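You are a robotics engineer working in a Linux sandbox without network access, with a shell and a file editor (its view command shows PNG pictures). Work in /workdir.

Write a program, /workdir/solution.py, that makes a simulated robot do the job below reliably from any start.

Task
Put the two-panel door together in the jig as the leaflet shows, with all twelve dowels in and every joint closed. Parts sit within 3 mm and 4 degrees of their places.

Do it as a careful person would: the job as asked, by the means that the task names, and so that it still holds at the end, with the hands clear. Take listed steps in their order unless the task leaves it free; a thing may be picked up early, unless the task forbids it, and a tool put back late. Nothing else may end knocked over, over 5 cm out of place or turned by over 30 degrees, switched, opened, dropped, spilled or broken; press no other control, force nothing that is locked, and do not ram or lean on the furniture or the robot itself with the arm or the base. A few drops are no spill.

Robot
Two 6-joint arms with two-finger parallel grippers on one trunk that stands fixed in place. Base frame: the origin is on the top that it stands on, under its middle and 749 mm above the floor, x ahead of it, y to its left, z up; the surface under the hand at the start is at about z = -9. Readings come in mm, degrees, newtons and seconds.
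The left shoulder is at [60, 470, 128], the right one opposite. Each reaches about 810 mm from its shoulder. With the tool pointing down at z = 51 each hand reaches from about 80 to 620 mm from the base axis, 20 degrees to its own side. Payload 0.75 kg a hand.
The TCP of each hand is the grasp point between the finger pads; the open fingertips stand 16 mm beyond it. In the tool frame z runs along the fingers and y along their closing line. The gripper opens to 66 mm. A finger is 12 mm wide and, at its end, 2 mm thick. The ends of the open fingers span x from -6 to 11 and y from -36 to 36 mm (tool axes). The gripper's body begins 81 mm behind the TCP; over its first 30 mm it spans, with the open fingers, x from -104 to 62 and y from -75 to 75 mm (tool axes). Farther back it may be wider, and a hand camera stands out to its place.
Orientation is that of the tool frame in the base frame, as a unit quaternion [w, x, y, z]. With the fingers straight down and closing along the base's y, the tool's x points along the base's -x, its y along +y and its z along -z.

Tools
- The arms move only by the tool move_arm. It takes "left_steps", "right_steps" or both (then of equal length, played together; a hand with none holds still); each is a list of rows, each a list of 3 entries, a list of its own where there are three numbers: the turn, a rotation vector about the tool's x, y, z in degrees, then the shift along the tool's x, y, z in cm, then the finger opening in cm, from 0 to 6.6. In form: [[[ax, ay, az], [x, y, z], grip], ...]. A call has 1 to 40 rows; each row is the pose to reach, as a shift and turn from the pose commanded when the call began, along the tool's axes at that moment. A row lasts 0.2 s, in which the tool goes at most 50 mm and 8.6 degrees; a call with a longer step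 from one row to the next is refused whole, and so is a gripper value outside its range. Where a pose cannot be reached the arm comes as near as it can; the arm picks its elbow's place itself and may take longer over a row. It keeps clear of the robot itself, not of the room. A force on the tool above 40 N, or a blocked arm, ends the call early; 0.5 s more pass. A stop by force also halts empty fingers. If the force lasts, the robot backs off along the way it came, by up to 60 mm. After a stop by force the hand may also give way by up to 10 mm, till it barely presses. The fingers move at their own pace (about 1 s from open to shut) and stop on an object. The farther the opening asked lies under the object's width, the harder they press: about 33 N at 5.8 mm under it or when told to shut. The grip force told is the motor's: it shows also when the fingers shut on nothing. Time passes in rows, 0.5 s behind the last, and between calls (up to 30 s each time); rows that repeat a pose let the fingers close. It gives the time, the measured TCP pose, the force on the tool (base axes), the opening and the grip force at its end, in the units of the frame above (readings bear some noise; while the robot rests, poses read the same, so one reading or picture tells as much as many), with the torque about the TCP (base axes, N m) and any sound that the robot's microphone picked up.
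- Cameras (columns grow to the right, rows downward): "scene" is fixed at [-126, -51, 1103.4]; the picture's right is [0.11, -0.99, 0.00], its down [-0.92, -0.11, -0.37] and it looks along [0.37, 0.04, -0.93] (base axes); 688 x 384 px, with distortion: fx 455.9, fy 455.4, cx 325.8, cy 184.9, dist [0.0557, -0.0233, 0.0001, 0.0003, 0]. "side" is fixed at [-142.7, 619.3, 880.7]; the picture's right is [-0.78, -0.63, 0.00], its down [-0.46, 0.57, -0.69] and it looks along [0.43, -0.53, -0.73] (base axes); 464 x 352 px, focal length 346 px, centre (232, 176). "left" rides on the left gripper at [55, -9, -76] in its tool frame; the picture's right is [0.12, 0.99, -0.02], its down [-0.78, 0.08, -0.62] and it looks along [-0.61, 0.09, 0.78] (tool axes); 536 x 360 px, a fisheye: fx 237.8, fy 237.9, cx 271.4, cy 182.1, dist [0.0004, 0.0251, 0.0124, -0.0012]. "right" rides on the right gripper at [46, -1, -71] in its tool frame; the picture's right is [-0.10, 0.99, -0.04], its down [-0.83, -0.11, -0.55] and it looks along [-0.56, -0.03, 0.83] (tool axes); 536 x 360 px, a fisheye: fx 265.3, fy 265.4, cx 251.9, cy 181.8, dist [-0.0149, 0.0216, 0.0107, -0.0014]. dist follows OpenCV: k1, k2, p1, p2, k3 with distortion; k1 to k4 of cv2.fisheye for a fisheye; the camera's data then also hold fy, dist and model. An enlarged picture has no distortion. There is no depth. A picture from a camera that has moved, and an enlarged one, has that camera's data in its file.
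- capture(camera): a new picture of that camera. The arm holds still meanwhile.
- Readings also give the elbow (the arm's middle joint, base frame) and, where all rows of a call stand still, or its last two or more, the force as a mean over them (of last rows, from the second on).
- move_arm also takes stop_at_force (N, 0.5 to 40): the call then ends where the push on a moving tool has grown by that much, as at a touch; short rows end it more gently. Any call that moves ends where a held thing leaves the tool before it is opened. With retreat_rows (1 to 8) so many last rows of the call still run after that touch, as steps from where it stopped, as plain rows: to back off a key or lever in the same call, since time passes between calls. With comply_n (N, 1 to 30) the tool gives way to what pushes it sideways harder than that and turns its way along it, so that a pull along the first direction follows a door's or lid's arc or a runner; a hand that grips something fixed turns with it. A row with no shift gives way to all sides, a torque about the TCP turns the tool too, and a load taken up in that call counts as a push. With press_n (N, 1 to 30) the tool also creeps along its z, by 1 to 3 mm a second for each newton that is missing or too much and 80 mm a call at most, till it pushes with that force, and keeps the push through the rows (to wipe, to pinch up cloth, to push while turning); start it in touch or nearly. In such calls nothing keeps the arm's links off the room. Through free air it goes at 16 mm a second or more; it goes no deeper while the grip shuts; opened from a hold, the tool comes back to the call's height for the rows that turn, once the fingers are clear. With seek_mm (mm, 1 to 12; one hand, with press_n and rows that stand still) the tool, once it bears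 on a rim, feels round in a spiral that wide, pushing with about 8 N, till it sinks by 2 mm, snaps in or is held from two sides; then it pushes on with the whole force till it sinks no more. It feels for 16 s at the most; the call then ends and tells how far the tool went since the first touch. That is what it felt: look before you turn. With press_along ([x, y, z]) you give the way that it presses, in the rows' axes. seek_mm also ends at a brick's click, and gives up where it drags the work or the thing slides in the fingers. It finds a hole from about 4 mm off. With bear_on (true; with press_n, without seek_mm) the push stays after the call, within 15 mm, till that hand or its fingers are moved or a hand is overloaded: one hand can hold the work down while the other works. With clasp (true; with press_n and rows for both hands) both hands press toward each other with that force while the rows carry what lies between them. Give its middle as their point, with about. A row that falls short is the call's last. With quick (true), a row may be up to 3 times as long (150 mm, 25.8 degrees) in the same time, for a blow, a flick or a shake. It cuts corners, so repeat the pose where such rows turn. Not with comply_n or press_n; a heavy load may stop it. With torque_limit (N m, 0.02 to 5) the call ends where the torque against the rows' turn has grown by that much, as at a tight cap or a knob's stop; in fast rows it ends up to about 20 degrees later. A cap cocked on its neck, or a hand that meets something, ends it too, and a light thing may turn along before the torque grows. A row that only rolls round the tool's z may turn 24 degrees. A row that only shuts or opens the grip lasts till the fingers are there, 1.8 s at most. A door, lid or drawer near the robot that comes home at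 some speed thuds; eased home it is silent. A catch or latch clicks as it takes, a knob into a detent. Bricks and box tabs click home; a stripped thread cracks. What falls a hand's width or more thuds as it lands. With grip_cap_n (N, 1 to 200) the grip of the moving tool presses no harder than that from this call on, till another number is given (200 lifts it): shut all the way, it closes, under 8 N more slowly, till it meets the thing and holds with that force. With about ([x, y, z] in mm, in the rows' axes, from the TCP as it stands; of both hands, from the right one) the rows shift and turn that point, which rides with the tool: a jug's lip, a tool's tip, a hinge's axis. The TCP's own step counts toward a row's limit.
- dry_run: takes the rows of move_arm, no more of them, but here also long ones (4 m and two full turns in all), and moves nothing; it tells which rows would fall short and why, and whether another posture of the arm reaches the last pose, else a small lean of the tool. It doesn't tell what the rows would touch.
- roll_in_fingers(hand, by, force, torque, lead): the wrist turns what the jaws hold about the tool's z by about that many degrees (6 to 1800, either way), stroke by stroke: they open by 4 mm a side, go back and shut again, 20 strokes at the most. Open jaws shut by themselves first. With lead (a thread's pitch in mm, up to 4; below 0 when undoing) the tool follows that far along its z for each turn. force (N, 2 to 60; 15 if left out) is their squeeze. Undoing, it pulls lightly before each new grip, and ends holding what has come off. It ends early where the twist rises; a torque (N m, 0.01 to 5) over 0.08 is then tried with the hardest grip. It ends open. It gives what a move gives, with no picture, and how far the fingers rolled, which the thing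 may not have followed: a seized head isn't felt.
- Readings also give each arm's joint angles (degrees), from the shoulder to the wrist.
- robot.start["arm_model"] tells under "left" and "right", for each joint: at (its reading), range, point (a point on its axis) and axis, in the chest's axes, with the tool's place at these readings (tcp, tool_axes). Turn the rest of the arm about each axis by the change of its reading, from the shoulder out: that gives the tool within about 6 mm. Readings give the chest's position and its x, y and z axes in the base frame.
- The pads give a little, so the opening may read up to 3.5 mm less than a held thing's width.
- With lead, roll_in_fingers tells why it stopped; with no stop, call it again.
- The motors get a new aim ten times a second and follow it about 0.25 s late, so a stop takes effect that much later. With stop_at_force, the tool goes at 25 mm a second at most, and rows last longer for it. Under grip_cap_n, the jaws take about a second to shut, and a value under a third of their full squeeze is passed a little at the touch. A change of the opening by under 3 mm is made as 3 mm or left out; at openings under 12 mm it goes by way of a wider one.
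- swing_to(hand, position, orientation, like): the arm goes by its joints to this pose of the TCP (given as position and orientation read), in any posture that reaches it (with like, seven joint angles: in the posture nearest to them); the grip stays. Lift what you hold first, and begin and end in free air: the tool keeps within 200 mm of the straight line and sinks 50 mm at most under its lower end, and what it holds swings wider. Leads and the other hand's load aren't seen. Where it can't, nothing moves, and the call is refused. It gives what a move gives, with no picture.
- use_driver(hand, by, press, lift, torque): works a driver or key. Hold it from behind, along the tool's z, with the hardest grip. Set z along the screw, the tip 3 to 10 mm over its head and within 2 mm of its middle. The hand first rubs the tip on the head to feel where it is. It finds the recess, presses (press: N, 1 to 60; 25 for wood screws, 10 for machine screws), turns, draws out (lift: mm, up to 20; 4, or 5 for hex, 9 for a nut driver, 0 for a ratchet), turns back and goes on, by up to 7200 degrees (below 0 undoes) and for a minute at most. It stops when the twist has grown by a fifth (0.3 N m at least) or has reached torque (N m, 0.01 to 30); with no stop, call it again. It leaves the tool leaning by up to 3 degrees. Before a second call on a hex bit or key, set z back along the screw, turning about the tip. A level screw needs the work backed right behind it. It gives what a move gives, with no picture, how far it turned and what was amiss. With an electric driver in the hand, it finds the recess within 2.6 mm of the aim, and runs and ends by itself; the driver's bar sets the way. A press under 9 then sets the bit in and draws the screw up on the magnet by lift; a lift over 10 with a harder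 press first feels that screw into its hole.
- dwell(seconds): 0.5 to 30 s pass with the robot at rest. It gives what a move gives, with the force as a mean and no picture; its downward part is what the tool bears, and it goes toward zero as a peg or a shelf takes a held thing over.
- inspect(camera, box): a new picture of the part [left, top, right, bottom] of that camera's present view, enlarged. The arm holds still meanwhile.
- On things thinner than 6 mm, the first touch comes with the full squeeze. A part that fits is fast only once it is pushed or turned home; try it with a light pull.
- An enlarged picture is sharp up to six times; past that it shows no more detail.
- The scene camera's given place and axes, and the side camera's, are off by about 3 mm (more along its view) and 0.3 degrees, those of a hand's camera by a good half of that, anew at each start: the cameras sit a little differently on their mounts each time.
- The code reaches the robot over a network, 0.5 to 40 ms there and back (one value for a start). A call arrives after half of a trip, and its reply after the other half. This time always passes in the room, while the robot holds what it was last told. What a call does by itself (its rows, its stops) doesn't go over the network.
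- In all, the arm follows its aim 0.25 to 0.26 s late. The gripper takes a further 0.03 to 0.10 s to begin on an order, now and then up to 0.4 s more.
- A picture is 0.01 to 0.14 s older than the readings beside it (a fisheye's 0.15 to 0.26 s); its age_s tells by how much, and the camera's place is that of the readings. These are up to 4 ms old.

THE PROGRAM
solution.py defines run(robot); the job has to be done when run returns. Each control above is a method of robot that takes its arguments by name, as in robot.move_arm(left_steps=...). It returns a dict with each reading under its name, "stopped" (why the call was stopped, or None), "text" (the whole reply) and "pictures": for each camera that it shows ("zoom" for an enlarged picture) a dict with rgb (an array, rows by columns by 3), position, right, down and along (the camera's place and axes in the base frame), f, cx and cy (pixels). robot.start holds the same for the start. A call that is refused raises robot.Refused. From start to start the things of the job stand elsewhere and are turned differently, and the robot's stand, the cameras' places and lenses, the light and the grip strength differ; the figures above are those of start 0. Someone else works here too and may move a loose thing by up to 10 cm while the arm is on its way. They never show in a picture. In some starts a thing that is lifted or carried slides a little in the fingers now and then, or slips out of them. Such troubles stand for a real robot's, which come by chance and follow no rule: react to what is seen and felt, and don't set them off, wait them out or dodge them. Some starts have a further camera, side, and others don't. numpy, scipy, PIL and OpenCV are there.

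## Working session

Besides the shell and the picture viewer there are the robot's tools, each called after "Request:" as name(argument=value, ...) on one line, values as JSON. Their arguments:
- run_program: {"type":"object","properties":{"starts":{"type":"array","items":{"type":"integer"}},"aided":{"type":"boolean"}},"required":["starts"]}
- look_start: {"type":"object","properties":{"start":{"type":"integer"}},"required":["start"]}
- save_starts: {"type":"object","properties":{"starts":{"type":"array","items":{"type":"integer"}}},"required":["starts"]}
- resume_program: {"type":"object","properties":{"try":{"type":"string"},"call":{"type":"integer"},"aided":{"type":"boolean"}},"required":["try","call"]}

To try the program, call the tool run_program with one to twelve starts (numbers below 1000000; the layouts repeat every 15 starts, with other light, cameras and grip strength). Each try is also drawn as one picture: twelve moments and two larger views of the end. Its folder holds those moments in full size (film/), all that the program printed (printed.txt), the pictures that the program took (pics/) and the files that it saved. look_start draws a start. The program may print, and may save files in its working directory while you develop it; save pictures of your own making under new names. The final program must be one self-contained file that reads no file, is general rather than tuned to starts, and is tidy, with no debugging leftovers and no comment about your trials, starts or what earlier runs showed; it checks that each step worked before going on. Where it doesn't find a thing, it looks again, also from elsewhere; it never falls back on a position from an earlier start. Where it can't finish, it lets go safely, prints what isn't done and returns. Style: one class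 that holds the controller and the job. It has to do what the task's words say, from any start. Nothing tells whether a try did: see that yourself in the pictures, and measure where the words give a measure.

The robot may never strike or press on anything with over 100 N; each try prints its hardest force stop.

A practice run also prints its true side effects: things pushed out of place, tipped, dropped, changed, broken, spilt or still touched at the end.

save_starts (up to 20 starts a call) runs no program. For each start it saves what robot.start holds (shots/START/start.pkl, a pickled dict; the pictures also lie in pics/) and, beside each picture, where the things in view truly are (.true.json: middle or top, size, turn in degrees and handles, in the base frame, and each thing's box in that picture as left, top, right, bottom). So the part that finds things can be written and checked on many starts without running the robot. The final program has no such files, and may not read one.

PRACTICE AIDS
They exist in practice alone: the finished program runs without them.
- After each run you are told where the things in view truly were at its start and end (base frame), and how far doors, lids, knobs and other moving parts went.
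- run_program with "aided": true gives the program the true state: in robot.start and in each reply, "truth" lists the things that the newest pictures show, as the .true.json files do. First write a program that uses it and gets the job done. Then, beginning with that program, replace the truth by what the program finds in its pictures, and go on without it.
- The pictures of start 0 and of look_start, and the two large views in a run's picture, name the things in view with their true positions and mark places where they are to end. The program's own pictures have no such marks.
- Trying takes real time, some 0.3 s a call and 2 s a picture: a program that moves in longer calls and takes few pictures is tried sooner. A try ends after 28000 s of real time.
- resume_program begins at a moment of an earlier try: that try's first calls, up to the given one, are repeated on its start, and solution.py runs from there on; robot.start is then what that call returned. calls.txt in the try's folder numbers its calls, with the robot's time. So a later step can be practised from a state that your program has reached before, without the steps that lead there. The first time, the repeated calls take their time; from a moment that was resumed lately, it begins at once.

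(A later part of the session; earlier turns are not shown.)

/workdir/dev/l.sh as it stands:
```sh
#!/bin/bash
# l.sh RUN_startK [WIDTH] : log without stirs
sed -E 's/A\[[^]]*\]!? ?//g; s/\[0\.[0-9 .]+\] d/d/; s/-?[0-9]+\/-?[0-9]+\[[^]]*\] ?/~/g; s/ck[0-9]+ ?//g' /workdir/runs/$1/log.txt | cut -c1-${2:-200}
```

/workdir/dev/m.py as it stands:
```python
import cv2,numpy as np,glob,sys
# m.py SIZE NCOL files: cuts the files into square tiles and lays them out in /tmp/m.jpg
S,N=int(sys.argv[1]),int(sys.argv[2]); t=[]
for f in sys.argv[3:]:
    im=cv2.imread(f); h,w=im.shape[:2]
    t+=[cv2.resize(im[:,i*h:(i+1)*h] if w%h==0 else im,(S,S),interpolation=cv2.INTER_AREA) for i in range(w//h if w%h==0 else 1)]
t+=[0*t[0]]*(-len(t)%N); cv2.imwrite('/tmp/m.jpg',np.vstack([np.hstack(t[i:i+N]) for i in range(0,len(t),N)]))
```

```bash
cd /workdir && ls runs/065_start167/*.jpg | grep -E '06[4-9]' | tr '\n' ' '; python3 dev/m.py 536 3 runs/065_start167/0659_pale.jpg runs/065_start167/0670_pale.jpg runs/065_start167/fail_scene.jpg; sed -n 1,154p src/d_survey.py
```

```text
runs/065_start167/0048_last_look.jpg runs/065_start167/0059_hand_over.jpg runs/065_start167/0078_put.jpg runs/065_start167/0089_put.jpg runs/065_start167/0104_standing.jpg runs/065_start167/0108_last_look.jpg runs/065_start167/0124_put.jpg runs/065_start167/0146_standing.jpg runs/065_start167/0149_last_look.jpg runs/065_start167/0167_roll.jpg runs/065_start167/0176_roll.jpg runs/065_start167/0177_pale.jpg runs/065_start167/0184_pale.jpg runs/065_start167/0184_seek.jpg runs/065_start167/0193_pale.jpg runs/065_start167/0193_seek.jpg runs/065_start167/0197_last_look.jpg runs/065_start167/0208_hand_over.jpg runs/065_start167/0229_put.jpg runs/065_start167/0243_put.jpg runs/065_start167/0262_standing.jpg runs/065_start167/0292_standing.jpg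 runs/065_start167/0296_last_look.jpg runs/065_start167/0314_put.jpg runs/065_start167/0338_standing.jpg runs/065_start167/0367_standing.jpg runs/065_start167/0372_last_look.jpg runs/065_start167/0390_put.jpg runs/065_start167/0413_standing.jpg runs/065_start167/0440_standing.jpg runs/065_start167/0445_last_look.jpg runs/065_start167/0461_put.jpg runs/065_start167/0479_put.jpg runs/065_start167/0506_standing.jpg runs/065_start167/0510_last_look.jpg runs/065_start167/0527_put.jpg runs/065_start167/0543_put.jpg runs/065_start167/0559_standing.jpg runs/065_start167/0584_standing.jpg runs/065_start167/0588_last_look.jpg runs/065_start167/0604_put.jpg runs/065_start167/0615_put.jpg runs/065_start167/0632_standing.jpg runs/065_start167/0634_last_look.jpg runs/065_start167/0651_roll.jpg runs/065_start167/0658_roll.jpg runs/065_start167/0659_pale.jpg runs/065_start167/0665_pale.jpg runs/065_start167/0665_seek.jpg runs/065_start167/0668_pale.jpg runs/065_start167/0669_pale.jpg runs/065_start167/0670_pale.jpg runs/065_start167/0671_pale.jpg runs/065_start167/0673_pale.jpg runs/065_start167/0675_pale.jpg runs/065_start167/0676_pale.jpg runs/065_start167/0679_pale.jpg runs/065_start167/0681_pale.jpg runs/065_start167/0687_roll.jpg runs/065_start167/0693_roll.jpg runs/065_start167/0694_pale.jpg runs/065_start167/0699_pale.jpg runs/065_start167/0699_seek.jpg runs/065_start167/0703_pale.jpg runs/065_start167/0704_pale.jpg runs/065_start167/0705_pale.jpg runs/065_start167/0706_pale.jpg runs/065_start167/0709_pale.jpg runs/065_start167/0712_pale.jpg runs/065_start167/0713_pale.jpg runs/065_start167/0715_pale.jpg runs/065_start167/0717_pale.jpg runs/065_start167/0719_pale.jpg runs/065_start167/0725_roll.jpg runs/065_start167/0733_roll.jpg runs/065_start167/0734_pale.jpg runs/065_start167/0740_pale.jpg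 runs/065_start167/0740_seek.jpg runs/065_start167/0743_pale.jpg runs/065_start167/0744_pale.jpg runs/065_start167/0745_pale.jpg runs/065_start167/0746_pale.jpg runs/065_start167/0748_pale.jpg runs/065_start167/0750_pale.jpg runs/065_start167/0751_pale.jpg runs/065_start167/0753_pale.jpg runs/065_start167/0755_pale.jpg runs/065_start167/0761_roll.jpg runs/065_start167/0767_roll.jpg runs/065_start167/0768_pale.jpg runs/065_start167/0773_pale.jpg runs/065_start167/0773_seek.jpg runs/065_start167/0776_pale.jpg runs/065_start167/0777_pale.jpg runs/065_start167/0778_pale.jpg runs/065_start167/0779_pale.jpg runs/065_start167/0782_pale.jpg runs/065_start167/0784_pale.jpg runs/065_start167/0785_pale.jpg runs/065_start167/0787_pale.jpg runs/065_start167/0789_pale.jpg runs/065_start167/0795_roll.jpg runs/065_start167/0801_roll.jpg runs/065_start167/0802_pale.jpg runs/065_start167/0807_pale.jpg runs/065_start167/0807_seek.jpg runs/065_start167/0811_pale.jpg runs/065_start167/0812_pale.jpg runs/065_start167/0813_pale.jpg runs/065_start167/0814_pale.jpg runs/065_start167/0817_pale.jpg runs/065_start167/0820_pale.jpg runs/065_start167/0821_pale.jpg runs/065_start167/0823_pale.jpg runs/065_start167/0825_pale.jpg runs/065_start167/0831_roll.jpg runs/065_start167/0837_roll.jpg runs/065_start167/0838_pale.jpg runs/065_start167/0843_pale.jpg runs/065_start167/0843_seek.jpg runs/065_start167/0846_pale.jpg runs/065_start167/0847_pale.jpg runs/065_start167/0848_pale.jpg runs/065_start167/0849_pale.jpg runs/065_start167/0851_pale.jpg runs/065_start167/0853_pale.jpg runs/065_start167/0854_pale.jpg runs/065_start167/0856_pale.jpg runs/065_start167/0858_pale.jpg runs/065_start167/0861_pale.jpg runs/065_start167/0867_roll.jpg runs/065_start167/0875_roll.jpg runs/065_start167/0876_pale.jpg runs/065_start167/0881_pale.jpg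 runs/065_start167/0881_seek.jpg runs/065_start167/0885_pale.jpg runs/065_start167/0886_pale.jpg runs/065_start167/0887_pale.jpg runs/065_start167/0888_pale.jpg runs/065_start167/0890_pale.jpg runs/065_start167/0892_pale.jpg runs/065_start167/0893_pale.jpg runs/065_start167/0896_pale.jpg runs/065_start167/0898_pale.jpg runs/065_start167/0904_roll.jpg runs/065_start167/0910_roll.jpg runs/065_start167/0911_pale.jpg runs/065_start167/0917_pale.jpg runs/065_start167/0917_seek.jpg runs/065_start167/0921_pale.jpg runs/065_start167/0922_pale.jpg runs/065_start167/0923_pale.jpg runs/065_start167/0924_pale.jpg runs/065_start167/0927_pale.jpg runs/065_start167/0930_pale.jpg runs/065_start167/0931_pale.jpg runs/065_start167/0933_pale.jpg runs/065_start167/0937_pale.jpg runs/065_start167/0943_roll.jpg runs/065_start167/0949_roll.jpg runs/065_start167/0950_pale.jpg runs/065_start167/0955_pale.jpg runs/065_start167/0955_seek.jpg runs/065_start167/0959_pale.jpg runs/065_start167/0960_pale.jpg runs/065_start167/0961_pale.jpg runs/065_start167/0962_pale.jpg runs/065_start167/0964_pale.jpg runs/065_start167/0966_pale.jpg runs/065_start167/0967_pale.jpg runs/065_start167/0969_pale.jpg runs/065_start167/0972_pale.jpg runs/065_start167/0978_roll.jpg runs/065_start167/0984_roll.jpg runs/065_start167/0985_pale.jpg runs/065_start167/0990_pale.jpg runs/065_start167/0990_seek.jpg runs/065_start167/0993_pale.jpg runs/065_start167/0994_pale.jpg runs/065_start167/0995_pale.jpg runs/065_start167/0996_pale.jpg runs/065_start167/0999_pale.jpg runs/065_start167/1002_pale.jpg runs/065_start167/1003_pale.jpg runs/065_start167/1005_pale.jpg runs/065_start167/1007_pale.jpg runs/065_start167/fail_left.jpg runs/065_start167/fail_right.jpg runs/065_start167/fail_scene.jpg runs/065_start167/stock45.jpg # ----------------------------------------------------------------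 finding things on the table

def find_slabs(view, height, size, region, yaws, count, pale):
    """Rectangles that are warmer in colour than the table, as (score, x, y, yaw) of their long side.

    region is (x from, x to, y from, y to); pale weighs lightness in, for bare wood.
    """
    cell = 2.0
    middle = np.array([region[0] + region[1], region[2] + region[3]]) / 2
    half = int((np.hypot(region[1] - region[0], region[3] - region[2]) / 2 + size[0] / 2 + 20) / cell)
    grid = np.stack(np.meshgrid(*[np.arange(-half, half + 1) * cell] * 2), axis=-1) + middle
    pixels = project(view, np.dstack([grid, np.full(grid.shape[:2], height)]))[0]
    red, green, blue = np.log(colours(view, pixels) + 12).transpose(2, 0, 1)
    warmth = (red - blue) * (1 - pale / 2) + pale * green
    found = []
    for yaw in yaws:
        upright = cv2.getRotationMatrix2D((half, half), yaw / DEG, 1)
        turned = cv2.warpAffine(warmth, upright, warmth.shape, borderMode=cv2.BORDER_REPLICATE)
        for factor in (0.97, 1.0, 1.03):
            long, wide = (int(round(side * factor / 2 / cell)) for side in size)
            strip, cap = cv2.blur(turned, (long | 1, 3)), cv2.blur(turned, (3, 2 * wide - 3))
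            sides = [np.roll(strip, (-s * (wide - 2), e * (long // 2)), (0, 1))
                     - np.roll(strip, (-s * (wide + 2), e * (long // 2)), (0, 1)) for s in (-1, 1) for e in (-1, 1)]
            sides += [np.roll(cap, -s * (long - 3), 1) - np.roll(cap, -s * (long + 3), 1) for s in (-1, 1)]
            score = np.sqrt(np.clip(sides, 0, 1)).mean(axis=0) ** 2
            peaks = np.argwhere((score == cv2.dilate(score, np.ones((15, 15)))) & (score > 0.1))
            places = (peaks[:, ::-1] - half) * cell @ rz(yaw)[:2, :2].T + middle
            found += [(score[tuple(peak)], x, y, yaw) for peak, (x, y) in zip(peaks, places)
                      if region[0] <= x <= region[1] and region[2] <= y <= region[3]]
    kept = []
    for slab in sorted(found, reverse=True):
        apart = [np.abs(rz(-other[3])[:2, :2] @ (np.array(slab[1:3]) - other[1:3])) / size for other in kept]
        if len(kept) < count and all(gap.max() > 0.85 for gap in apart):
            kept.append(slab)
    return kept


def find_leaflet(view, height):
    """The middle of the white sheet's foot edge, the way in which it leans back, and its width; or None."""
    grid = np.stack(np.meshgrid(np.arange(400, 800, 3.0), np.arange(-150, 650, 3.0)), axis=-1)
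    pixels, depth = project(view, np.dstack([grid, np.full(grid.shape[:2], height)]))
    pale = colours(view, pixels).min(axis=2) * in_frame(view, pixels, depth, 0)
    mask = cv2.morphologyEx(np.uint8(pale > 0.8 * np.percentile(pale, 96)), cv2.MORPH_OPEN, np.ones((3, 3)))
    outlines = cv2.findContours(mask, cv2.RETR_EXTERNAL, cv2.CHAIN_APPROX_SIMPLE)[0]
    if not outlines:
        return None
    hull = cv2.approxPolyDP(cv2.convexHull(max(outlines, key=cv2.contourArea)), 2, True)[:, 0]
    corners = grid[hull[:, 1], hull[:, 0]]
    start, end = max(zip(corners, np.roll(corners, 1, axis=0)), key=lambda side: side[1][1] - side[0][1])
    return np.r_[(start + end) / 2, height], np.arctan2(start[0] - end[0], end[1] - start[1]), np.linalg.norm(end - start)


def footprint(view, corners):
    """The pixels that a convex solid covers."""
    mask = np.zeros(view.image.shape[:2], np.uint8)
    pixels, depth = project(view, np.linspace(corners[:, None], corners[None], 40).reshape(-1, 3))
    if depth.max() > 5:
        cv2.fillConvexPoly(mask, cv2.convexHull(pixels[depth > 5].astype(np.int32)), 1)
    return mask > 0


def paleness(view, table):
    """For each pixel: below 0 on the bare table, about 0 on the known bodies, up to 1 on bare wood."""
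    red, green, blue = np.log(view.image + 12).transpose(2, 0, 1)
    pale, warm, on_table = green + (red - blue) / 2, red - blue, footprint(view, table)
    masks = [np.any([footprint(view, apply(chained(chain), body.corners + 2 * np.sign(body.corners - body.middle)))
                     for body in shape.solids], axis=0) for shape, chain in view.known]
    bare = on_table & ~np.any(masks, axis=0)
    if not bare.any():
        return np.zeros_like(pale)
    expected = np.full_like(pale, np.percentile(pale[bare], 40) + 0.3)
    on_bare = np.maximum((pale - expected) / 0.45, np.minimum(2 * (warm - np.percentile(warm[bare], 40)) - 0.8, 0.1))
    for mask in filter(np.any, masks):
        expected[mask] = np.maximum(expected[mask], np.percentile(pale[mask], 70) + 0.1)
    return np.where(bare, on_bare.clip(-0.6, 1), ((pale - expected) / 0.3).clip(0, 1) * on_table)


def strewn(view, heights, rng):
    """Points at these heights, strewn all over a view."""
    frame = chained(view.chain)
    pixels = rng.uniform(size=(len(heights), 2)) * view.image.shape[1::-1]
    rays = np.c_[pixels - view.centre, np.full(len(heights), view.f)] @ frame[:3, :3].T
    return frame[:3, 3] + rays * ((heights - frame[2, 3]) / np.minimum(rays[:, 2], -1))[:, None]


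def shades(view, pixels):
    return cv2.remap(view.pale, np.float32(pixels), None, cv2.INTER_LINEAR)


def box_cover(view, half, frames):
    """For poses of a box: how much of a view's paleness it covers, as a share of its largest face."""
    faces = np.searchsorted(np.cumsum(1 / half) / (1 / half).sum(), np.arange(240) / 240)
    points = 2 * (np.arange(240)[:, None] * [0.81917, 0.67104, 0.5497] % 1) - 1
    points = np.where(np.eye(3)[faces], np.sign(points), points) * half
    pixels = project(view, points @ frames[:, :3, :3].transpose(0, 2, 1) + frames[:, None, :3, 3])[0]
    facing = np.abs(np.einsum("nij,ni->nj", frames[:, :3, :3], unit(frames[:, :3, 3] - chained(view.chain)[:3, 3])))
    return (shades(view, pixels) * facing[:, faces]).mean(axis=1) * (half.min() / half).sum()


def rod_contrast(view, half, frames):
    """For poses of a dowel: how much paler it shows than what lies on both its sides and beyond both its ends."""
    spine, depth = project(view, frames[:, None, :3, 3] + np.linspace(-0.85, 0.85, 7)[:, None] * half[2] * frames[:, None, :3, 2])
    along = unit(spine[:, -1:] - spine[:, :1]) * half[0] * view.f / np.maximum(depth[:, 3:4, None], 1)
    across = along[..., ::-1] * [1, -1]
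    inner = np.mean([shades(view, spine + share * across) for share in (-0.5, 0, 0.5)], axis=0)
    sides = inner - np.maximum(shades(view, spine + 1.6 * across), shades(view, spine - 1.6 * across))
    ends = inner[:, ::6] - shades(view, spine[:, ::6] + along * [[-1.9], [1.9]])
    eye = chained(view.chain)[:3, 3]
    side_on = np.linalg.norm(np.cross(unit(frames[:, :3, 3] - eye), frames[:, :3, 2]), axis=1)
    contrast = np.clip(1.5 * np.c_[sides, ends, ends, ends], 0.02, 1).prod(axis=1) ** 0.24
    shown = in_frame(view, spine, depth, 12).all(axis=1) & ~blocked(eye, frames[:, :3, 3], view.known)
    return contrast * np.minimum(2 * side_on ** 2, 1) * shown


def breed(score, frames, half, rng):
    """Improves on poses of a part of this half size by chance and choice. Gives the best score and its pose."""
    levers = np.r_[1, 1, 1, np.maximum(np.roll(half, 1), np.roll(half, 2))]
    for step in np.geomspace(half.max() / 5, 0.5, 24):
        scores = np.concatenate([score(batch) for batch in np.array_split(frames, len(frames) // 1100 + 1)])
        best = frames[np.argsort(-scores)[:40]]
        twists = rng.normal(size=(1000, 6)) * rng.uniform(size=(1000, 6)) ** 2 * 2 * step / levers
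        frames = np.r_[best, np.repeat(best, 25, axis=0) @ poses_of(twists)]
    return scores.max(), frames[0]


def resting_spread(frame, level, height, tilt, yaw):
    """A spread in a thing's own axes that tells level directions from the upright one."""
    up = frame[2, :3] ** 2
    return spread(level + (height - level) * up, tilt + (yaw - tilt) * up)


def groove_evidence(views, part, shape, side):
    """How strongly the middle of a long narrow face differs from its lips, and how well that face was seen."""
    long = int(shape.half.argmax())
    along, outward = np.eye(3)[long], np.eye(3)[2 - long] * side
    stations = np.r_[np.linspace(-0.75, -0.15, 15), np.linspace(0.15, 0.75, 15)]
    middles = (stations[:, None] * along + outward) * shape.half
    points = apply(part.T, middles[:, None] + np.linspace(-0.72, 0.72, 13)[:, None] * EY * shape.half)
    marks, weights = [0.0], [1e-6]
    for view in views:
        pixels = project(view, points)[0]
        widths = np.linalg.norm(pixels[:, -1] - pixels[:, 0], axis=1)
        ahead = unit(project(view, points[:, 0] + part.T[:3, long])[0] - pixels[:, 0])
        widths *= np.sqrt(np.clip(1 - (unit(pixels[:, -1] - pixels[:, 0]) * ahead).sum(axis=1) ** 2, 0, 1))
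        shown = seen(view, points[:, 0]) & seen(view, points[:, -1]) & (widths > 5)
        if shown.any():
            light = np.log(colours(view, pixels[shown]).mean(axis=2) + 5)
            rims = np.minimum(np.maximum.accumulate(light, axis=1), np.maximum.accumulate(light[:, ::-1], axis=1)[:, ::-1])
            ridges = np.maximum(np.minimum.accumulate(light, axis=1), np.minimum.accumulate(light[:, ::-1], axis=1)[:, ::-1])
            marks += list(np.maximum(rims - light, light - ridges).max(axis=1))
            weights += list(np.minimum(widths[shown], 14) - 5)
    return np.average(marks, weights=weights), sum(weights)
```

View /tmp/m.jpg

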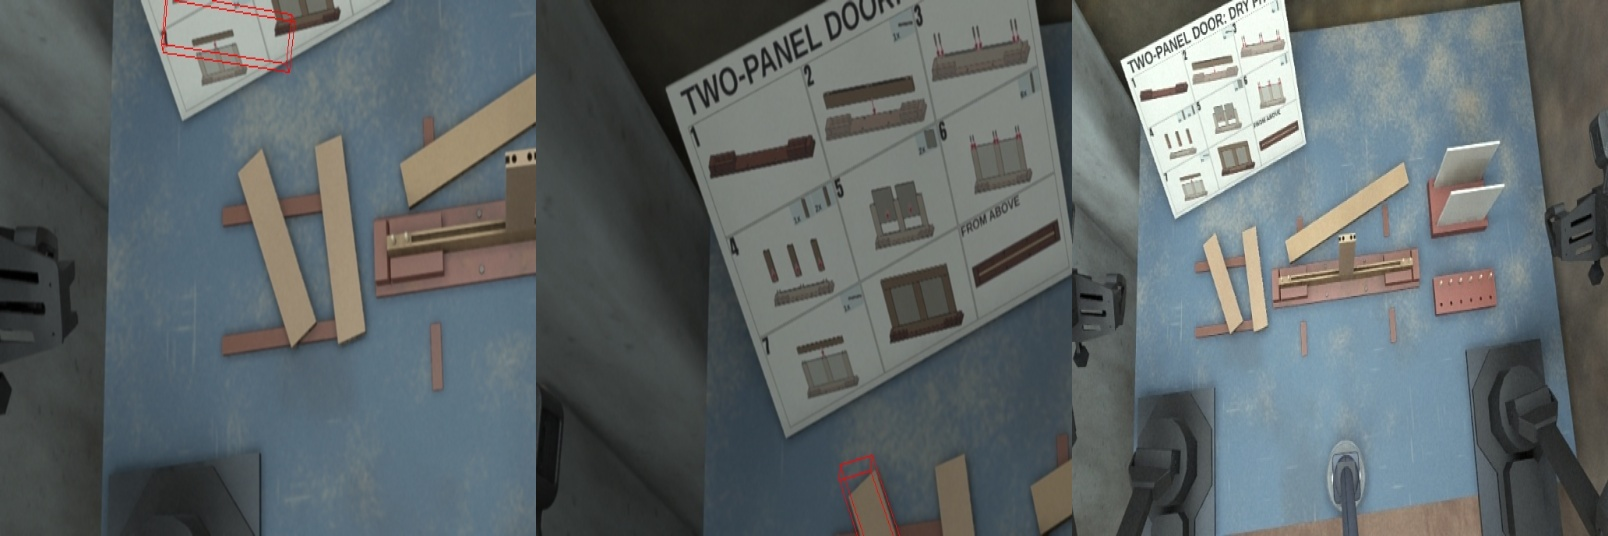

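```bash
cd /workdir && dev/l.sh 065_start171 260 | grep -n "== 7" ; dev/l.sh 065_start171 200 | sed -n '/== 7/,$p' | grep -v -E 'pale|roll' | head -50; cat src/g_plan.py
```

```text
46:== 7 twin t=1864 
== 7 twin t=1864 
#565 last_look 0.97 d [0 0.3 -0.7 -0.7 0 -0.9] 
DROP #571 twin [332 222 145.]

SETBACK #573 the twin has slipped out of the left hand ['advance', 'put', 'travel', 'go', 'follow', 'check_grips']

#600 seek 0.96 d [-3 1.1 0.7 -0.2 -0.5 -3.2] 
#605 seek 0.91 d [0 0.1 -0.1 0 0 0.2] grooves [0.2 -0.] 
FOUND twin [365 209 10 92 39 89.] None 
#605 drag [364 213 14.] [28 11 0.] 
#611 last_look 0.86 d [0.2 -0.4 0 -0.1 0.2 0.1] ~
#635 seek 0.82 d [3.3 1.2 1.9 0.5 178.9 1.5] 
#640 seek 0.74 d [-0.1 -1.2 0.4 0.9 -0.2 -0.4] grooves [0.2 -0.16] 
FOUND stile [412 8 0 -91 0 90.] None 
#649 seek 0.95 d [0.2 -4.6 -1.1 -75.8 -159.8 3.1] 
#656 seek 0.94 d [0 0 0.1 0 0 -0.] grooves [0.2 -0.] 
FOUND twin [367 209 9 92 35 -91.] None 
#656 drag [367 212 13.] [28 11 0.] 
#660 last_look 0.79 d [-0.3 -0.1 0.1 -0.5 0.4 -0.5] ~
#684 seek 0.90 d [6.8 -2.5 3.9 -1.1 176.3 3.6] 
#689 seek 0.78 d [19.1 2.8 -0.9 -177 -0.7 0.3] grooves [-0.16 0.2] 
FOUND stile [410 24 0 87 0 -89.] None 
#697 seek 0.96 d [-1.4 2.1 -0.1 1.1 0.9 -9.7] 
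#703 seek 0.94 d [0.1 0 0.1 0 0 0.] grooves [0.2 -0.] 
FOUND twin [371 208 8 92 33 90.] None 
#703 drag [371 211 13.] [23 55 0.] 
#708 last_look 0.97 d [-0.5 1.1 1.4 1.6 0.6 -1.1] ~
#732 seek 0.72 d [-2 0.5 1.2 -23.1 -173.8 -2.6] 
#738 seek 0.69 d [-0.3 -0.1 -0.3 -0.1 0.2 -0.1] grooves [0 0.2] 
FOUND twin [372 207 6 -89 -26 90.] None 
#738 drag [372 210 11.] [23 55 0.] 
#742 last_look 0.97 d [0.7 2 0.2 0.6 -0.3 4.5] ~
#766 seek 0.77 d [-20.9 -1.6 3.7 -176.4 0.4 -6.4] 
#772 seek 0.89 d [30.2 -2 -0.6 -0.8 -179.6 6.4] grooves [-0.17 0.2] 
FOUND stile [407 2 0 86 0 -89.] None 
#781 seek 0.94 d [-0.5 -2 -0.4 0.2 -1.6 -59.] 
#788 seek 0.95 d [0 0 0 0 0 0.] grooves [0 0.2] 
FOUND twin [373 207 7 -89 -30 -90.] None 
#788 drag [373 210 12.] [21 21 0.] 
#793 last_look 0.99 d [0.3 -0.8 0.1 0.4 0.4 0.4] ~
#817 seek 0.95 d [-1.1 -2.3 -0.2 74.5 161.6 -1.4] 
#825 seek 0.96 d [0.1 0 0.1 -0.1 0 0.] grooves [0.2 -0.] 
FOUND twin [373 208 6 91 29 -90.] None 
#825 drag [373 210 11.] [21 21 0.] 
#829 last_look 0.93 d [-0.6 -0.8 -0.3 -0.5 0.5 -0.4] ~
#854 seek 0.88 d [-1 -2.3 0.6 -0.6 -2 -49.8] 
#860 seek 0.90 d [-0.1 0.1 -0.1 0 0.1 -0.] grooves [0 0.2] 
FOUND twin [374 207 6 -89 -28 -90.] None 
#860 drag [374 210 11.] [11 28 0.] 
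#865 last_look 0.97 d [-0.2 -0.6 -1.3 0.2 0.1 0.1] ~

    # ------------------------------------------------------------ choosing grasps

    def grasps(self, arm, kind):
        half = HALVES[kind] * self.scale
        boxes, out = boxed([(plain_shape(half), np.eye(4))]), []
        for grasp in grasp_fan(kind, half, self.scale):
            hand = hand_of(arm, grasp.width)
            if distances(apply(grasp.T, hand.points[hand.pads > 0]), boxes).min() > 9:
                out.append(grasp)
        return out

    def cheapest(self, arm, tools, gap, rise, boxes, least=1.0):
        """Of these tool poses, the cost and index of the one that is best come down to from rise above.

        After setbacks the costs are blurred, so that other ways get their turn.
        """
        options = []
        for index, tool in enumerate(tools):
            ends = [joints_for(arm, shift(z=height) @ tool, 4 * DEG * (least < 1)) for height in (0, rise)]
            if ends[0] is not None and ends[1] is not None and reach_of(*ends) < 100 + 3 * rise:
                blur = self.rng.uniform(0, min(self.setbacks, 3) / 2)
                options.append((3 * max(strain(q) for q in ends) + 0.02 * (ends[0][3:] ** 2).sum() + blur, index, ends))
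        best = (np.inf, 0)
        for cost, index, (low, high) in sorted(options, key=lambda option: option[0]):
            room = np.inf
            for share in (0, 0.3, 1):
                if room > least and cost < best[0]:
                    room = min(room, clearance(arm, low + (high - low) * share, gap, boxes))
            if least < room < np.inf:
                best = min(best, (cost + 2 / max(room, 1) + max(1 - room, 0) / 2, index))
        return best

    def set_down(self, arm, grasp, seat, boxes):
        """The cost of setting a part into its seat with this grasp, and the symmetry to use."""
        short = 3.0 * (seat.kind == "dowel")
        tools = [shift(z=short) @ self.door.T @ seat.T @ twin @ grasp.T for twin in SYMMETRIES[seat.kind]]
        cost, index = self.cheapest(arm, tools, opened(grasp.width), seat.depth + HOVER - short, boxes, grasp.least)
        if seat.kind == "dowel":
            cost = 1.5 * cost + 4 * (1 + tools[index][2, 2])
        elif cost < np.inf:
            away = joints_for(arm, tools[index] @ shift(z=-grasp.back))
            cost += 8 * (away is None or clearance(arm, away, opened(grasp.width), boxes) < 22 + 3 * grasp.least)
        return cost + 2 * grasp.cost, SYMMETRIES[seat.kind][index]

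    @staticmethod
    def grasp_of(part):
        """The grasp in which a part is held. It has to do with less room than one that can still be chosen."""
        return changed(part.holder.grasp, T=inv(part.T), cost=0, least=-3.0 * (part.kind == "dowel"))

    def meeting(self, part, holds):
        """The cost and pose of the best place to pass a part between two (arm, grasp) holds."""
        holds = sorted(holds, key=lambda hold: hold[0].name)
        options = []
        for frame in meeting_poses(*[grasp.T for _, grasp in holds]):
            angles = [joints_for(arm, frame @ grasp.T @ shift(z=-back)) for arm, grasp in holds for back in (0, grasp.back)]
            if all(q is not None for q in angles) and max(reach_of(*angles[:2]), reach_of(*angles[2:])) < 260:
                wrists = sum(0.02 * (q[3:] ** 2).sum() for q in angles[::2])
                pivoting = sum((np.cross(grasp.T[:3, 3] + 10 * grasp.T[:3, 2], frame[2, :3]) @ grasp.T[:3, 1]
                                * WEIGHTS[part.kind] / 60) ** 2 for _, grasp in holds)
                options.append((sum(strain(q) for q in angles) / 2 + wrists + pivoting + frame[2, 3] / 1000, frame, angles))
        boxes = self.obstacles(holds[0][0], skip=[part], alone=True, wary=True)
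        for cost, frame, angles in sorted(options, key=lambda option: option[0])[:30]:
            if all(clearance(arm, near, opened(grasp.width), boxes, self.load_points(part, inv(grasp.T))) > 22
                   and clearance(arm, back, opened(grasp.width), boxes) > 18
                   for (arm, grasp), near, back in zip(holds, angles[::2], angles[1::2])):
                return cost, frame
        return np.inf, None

    def relays(self, part, starts, goals):
        """Ways to pass a part from a start hold to a goal hold of the other arm, the cheap ones first."""
        pairs = [(start.cost + goal.cost, start, goal) for start in starts for goal in goals if start.arm is not goal.arm]
        for cost, start, goal in sorted(pairs, key=lambda pair: pair[0])[:3000]:
            takes = [changed(goal.grasp, T=twin @ goal.grasp.T) for twin in SYMMETRIES[part.kind]]
            takes = [take for take in takes if take.T[:3, 2] @ start.grasp.T[:3, 2] < 0.6]
            for take in sorted(takes, key=lambda take: take.T[:3, 2] @ start.grasp.T[:3, 2]
                               + 0.3 * abs(take.T[:3, 1] @ start.grasp.T[:3, 1]))[:4]:
                room = hands_apart(start.arm, start.grasp, goal.arm, take)
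                if room > (2 if part.kind == "dowel" else 10):
                    effort, frame = self.meeting(part, [(start.arm, start.grasp), (goal.arm, take)])
                    if frame is not None:
                        yield Rec(cost=cost + effort + 2 + 5 / (room + 5), start=start, take=take, frame=frame)

    def holds(self, part):
        """The ways to hold a part that can be had at once: the present one, or all that take it where it lies."""
        if part.holder:
            return [Rec(arm=part.holder, grasp=self.grasp_of(part), cost=0)]
        # A fallen dowel is taken from straight above, and the fingertips may come to rest on what it lies on.
        found, fallen = [], part.kind == "dowel" and abs(self.where(part)[2, 2]) < 0.7
        own = boxed([(self.shapes[part.kind], self.where(part))])
        for arm in self.arms:
            boxes = self.obstacles(arm, skip=[part], alone=True)
            for grasp in self.grasps(arm, part.kind):
                tools = [self.where(part) @ twin @ grasp.T for twin in SYMMETRIES[part.kind]]
                tools = [tool for tool in tools if tool[2, 2] < (-0.94 if fallen else -0.4)
                         and distances([apply(tool, FINGERTIP) + grasp.rise * EZ], own).min() > 8]
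                raised = [shift(z=5 * fallen) @ tool for tool in tools]
                cost, index = self.cheapest(arm, raised, opened(grasp.width), grasp.rise, boxes, grasp.least)
                if cost < np.inf:
                    hold = changed(grasp, T=inv(self.where(part)) @ tools[index], least=1.0)
                    found.append(Rec(arm=arm, grasp=hold, cost=cost + grasp.cost))
        return found

    def hold_for(self, part, goal, along=()):
        """The best hold with which one hand moves a part, and those that come along, to a pose close by."""
        holds = self.holds(part)
        for hold in holds:
            boxes = self.obstacles(hold.arm, skip=[part, *along], alone=True)
            hold.cost += self.cheapest(hold.arm, [goal @ hold.grasp.T], opened(hold.grasp.width), STANDOFF, boxes)[0]
        if all(hold.cost == np.inf for hold in holds):
            raise RuntimeError(f"no hand can get at the {part.kind}")
        return min(holds, key=lambda hold: hold.cost)

    def plan(self, part, seat):
        """The next move that brings a part nearer to its seat: a hold to start from and, maybe, a hand-over; or None."""
        starts, goals, spares, plans = [hold for hold in self.holds(part) if hold.grasp.cost < LIFTABLE], [], [], []
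        for arm in self.arms:
            boxes = self.obstacles(arm, skip=[part], alone=True)
            plans += [Rec(cost=start.cost + self.set_down(arm, start.grasp, seat, boxes)[0], start=start, take=None)
                      for start in starts if start.arm is arm]
            for grasp in self.grasps(arm, part.kind):
                if grasp.cost < LIFTABLE:
                    spares.append(Rec(arm=arm, grasp=grasp, cost=grasp.cost + 10))
                    goals.append(Rec(arm=arm, grasp=grasp, cost=self.set_down(arm, grasp, seat, boxes)[0]))
        goals = [goal for goal in goals if goal.cost < np.inf]
        plans = [plan for plan in plans if plan.cost < np.inf]
        if not plans or min(plan.cost for plan in plans) > 3 + 4 * part.passes:
            plans += itertools.islice(self.relays(part, starts, goals), 6)
        if not plans and goals:
            plans += itertools.islice(self.relays(part, starts, spares), 6)
        return min(plans, key=lambda plan: plan.cost, default=None)

    def seats(self):
        """The leaflet's steps. A seat has a pose in the door, a depth and a sway, which a rail shares with its top dowels."""
        outer, rail, pin = np.mean(HOLES[1:]), 2 * STILE[2] + RAIL[2], DOWEL[2]
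        holes = (HOLES[0], -HOLES[0], HOLES[2], HOLES[1], -HOLES[1], -HOLES[2])
        steps = [("stile", 0, STILE[2], JIG_TOP - JIG_FLOOR, None)]
        steps += [("dowel", x, rail - RAIL[2], pin, None) for x in holes]
        steps += [("twin", 0, rail, pin, None), ("rail", -outer, rail, pin, None), ("rail", outer, rail, pin, rz(np.pi))]
        steps += [("panel", x, rail - RAIL[2] - GROOVE_DEPTH + PANEL[2], 2 * RAIL[2] + GROOVE_DEPTH, None)
                  for x in (outer / 2, -outer / 2)]
        steps += [("dowel", x, rail + RAIL[2] + pin - RAIL_HOLE, RAIL_HOLE, None) for x in holes]
        steps += [("stile", 0, 2 * rail - STILE[2], 2 * pin - RAIL_HOLE, rx(np.pi))]
        seats = [Rec(kind=kind, T=pose(rotation, np.array([x, 0, z]) * self.scale), depth=depth * self.scale,
                     number=number, sway=node(np.eye(4)), part=None, height=np.inf, moves=0, pressed=False, done=False)
                 for number, (kind, x, z, depth, rotation) in enumerate(steps)]
        for seat in seats[12:18]:
            seat.sway = min(seats[7:10], key=lambda under: abs(under.T - seat.T)[0, 3]).sway
        return seats
```

```bash
cd /workdir && python3 dev/m.py 500 3 runs/065_start171/0600_seek.jpg runs/065_start171/0640_seek.jpg 2>&1 | tail -1; cat dev/m.py; grep -E 'roll' runs/065_start171/log.txt | sed -E 's/ck[0-9]+ ?//g' | head -8 | cut -c1-150; ls runs/065_start171/*roll.jpg | head -5
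```

```text
import cv2,numpy as np,glob,sys
# m.py SIZE NCOL files: cuts the files into square tiles and lays them out in /tmp/m.jpg
S,N=int(sys.argv[1]),int(sys.argv[2]); t=[]
for f in sys.argv[3:]:
    im=cv2.imread(f); h,w=im.shape[:2]
    t+=[cv2.resize(im[:,i*h:(i+1)*h] if w%h==0 else im,(S,S),interpolation=cv2.INTER_AREA) for i in range(w//h if w%h==0 else 1)]
t+=[0*t[0]]*(-len(t)%N); cv2.imwrite('/tmp/m.jpg',np.vstack([np.hstack(t[i:i+N]) for i in range(0,len(t),N)]))
#582 roll s96 s86 r91 r90 p82 p98 A[0 0 -0.] 
#592 roll s98 s91 r93 r87 p84 p98 
#621 roll s96 s48 r93 r86 p89 p98 
#628 roll s94 s46 r93 r87 p90 p98 
#670 roll s98 s34 r94 r88 p85 p98 A[-2 0 1.] 
#678 roll s98 s31 r93 r87 p87 p98 
#718 roll s98 s59 r92 r87 p85 p98 
#725 roll s98 s58 r94 r87 p85 p98 
runs/065_start171/0582_roll.jpg
runs/065_start171/0592_roll.jpg
runs/065_start171/0621_roll.jpg
runs/065_start171/0628_roll.jpg
runs/065_start171/0670_roll.jpg
```

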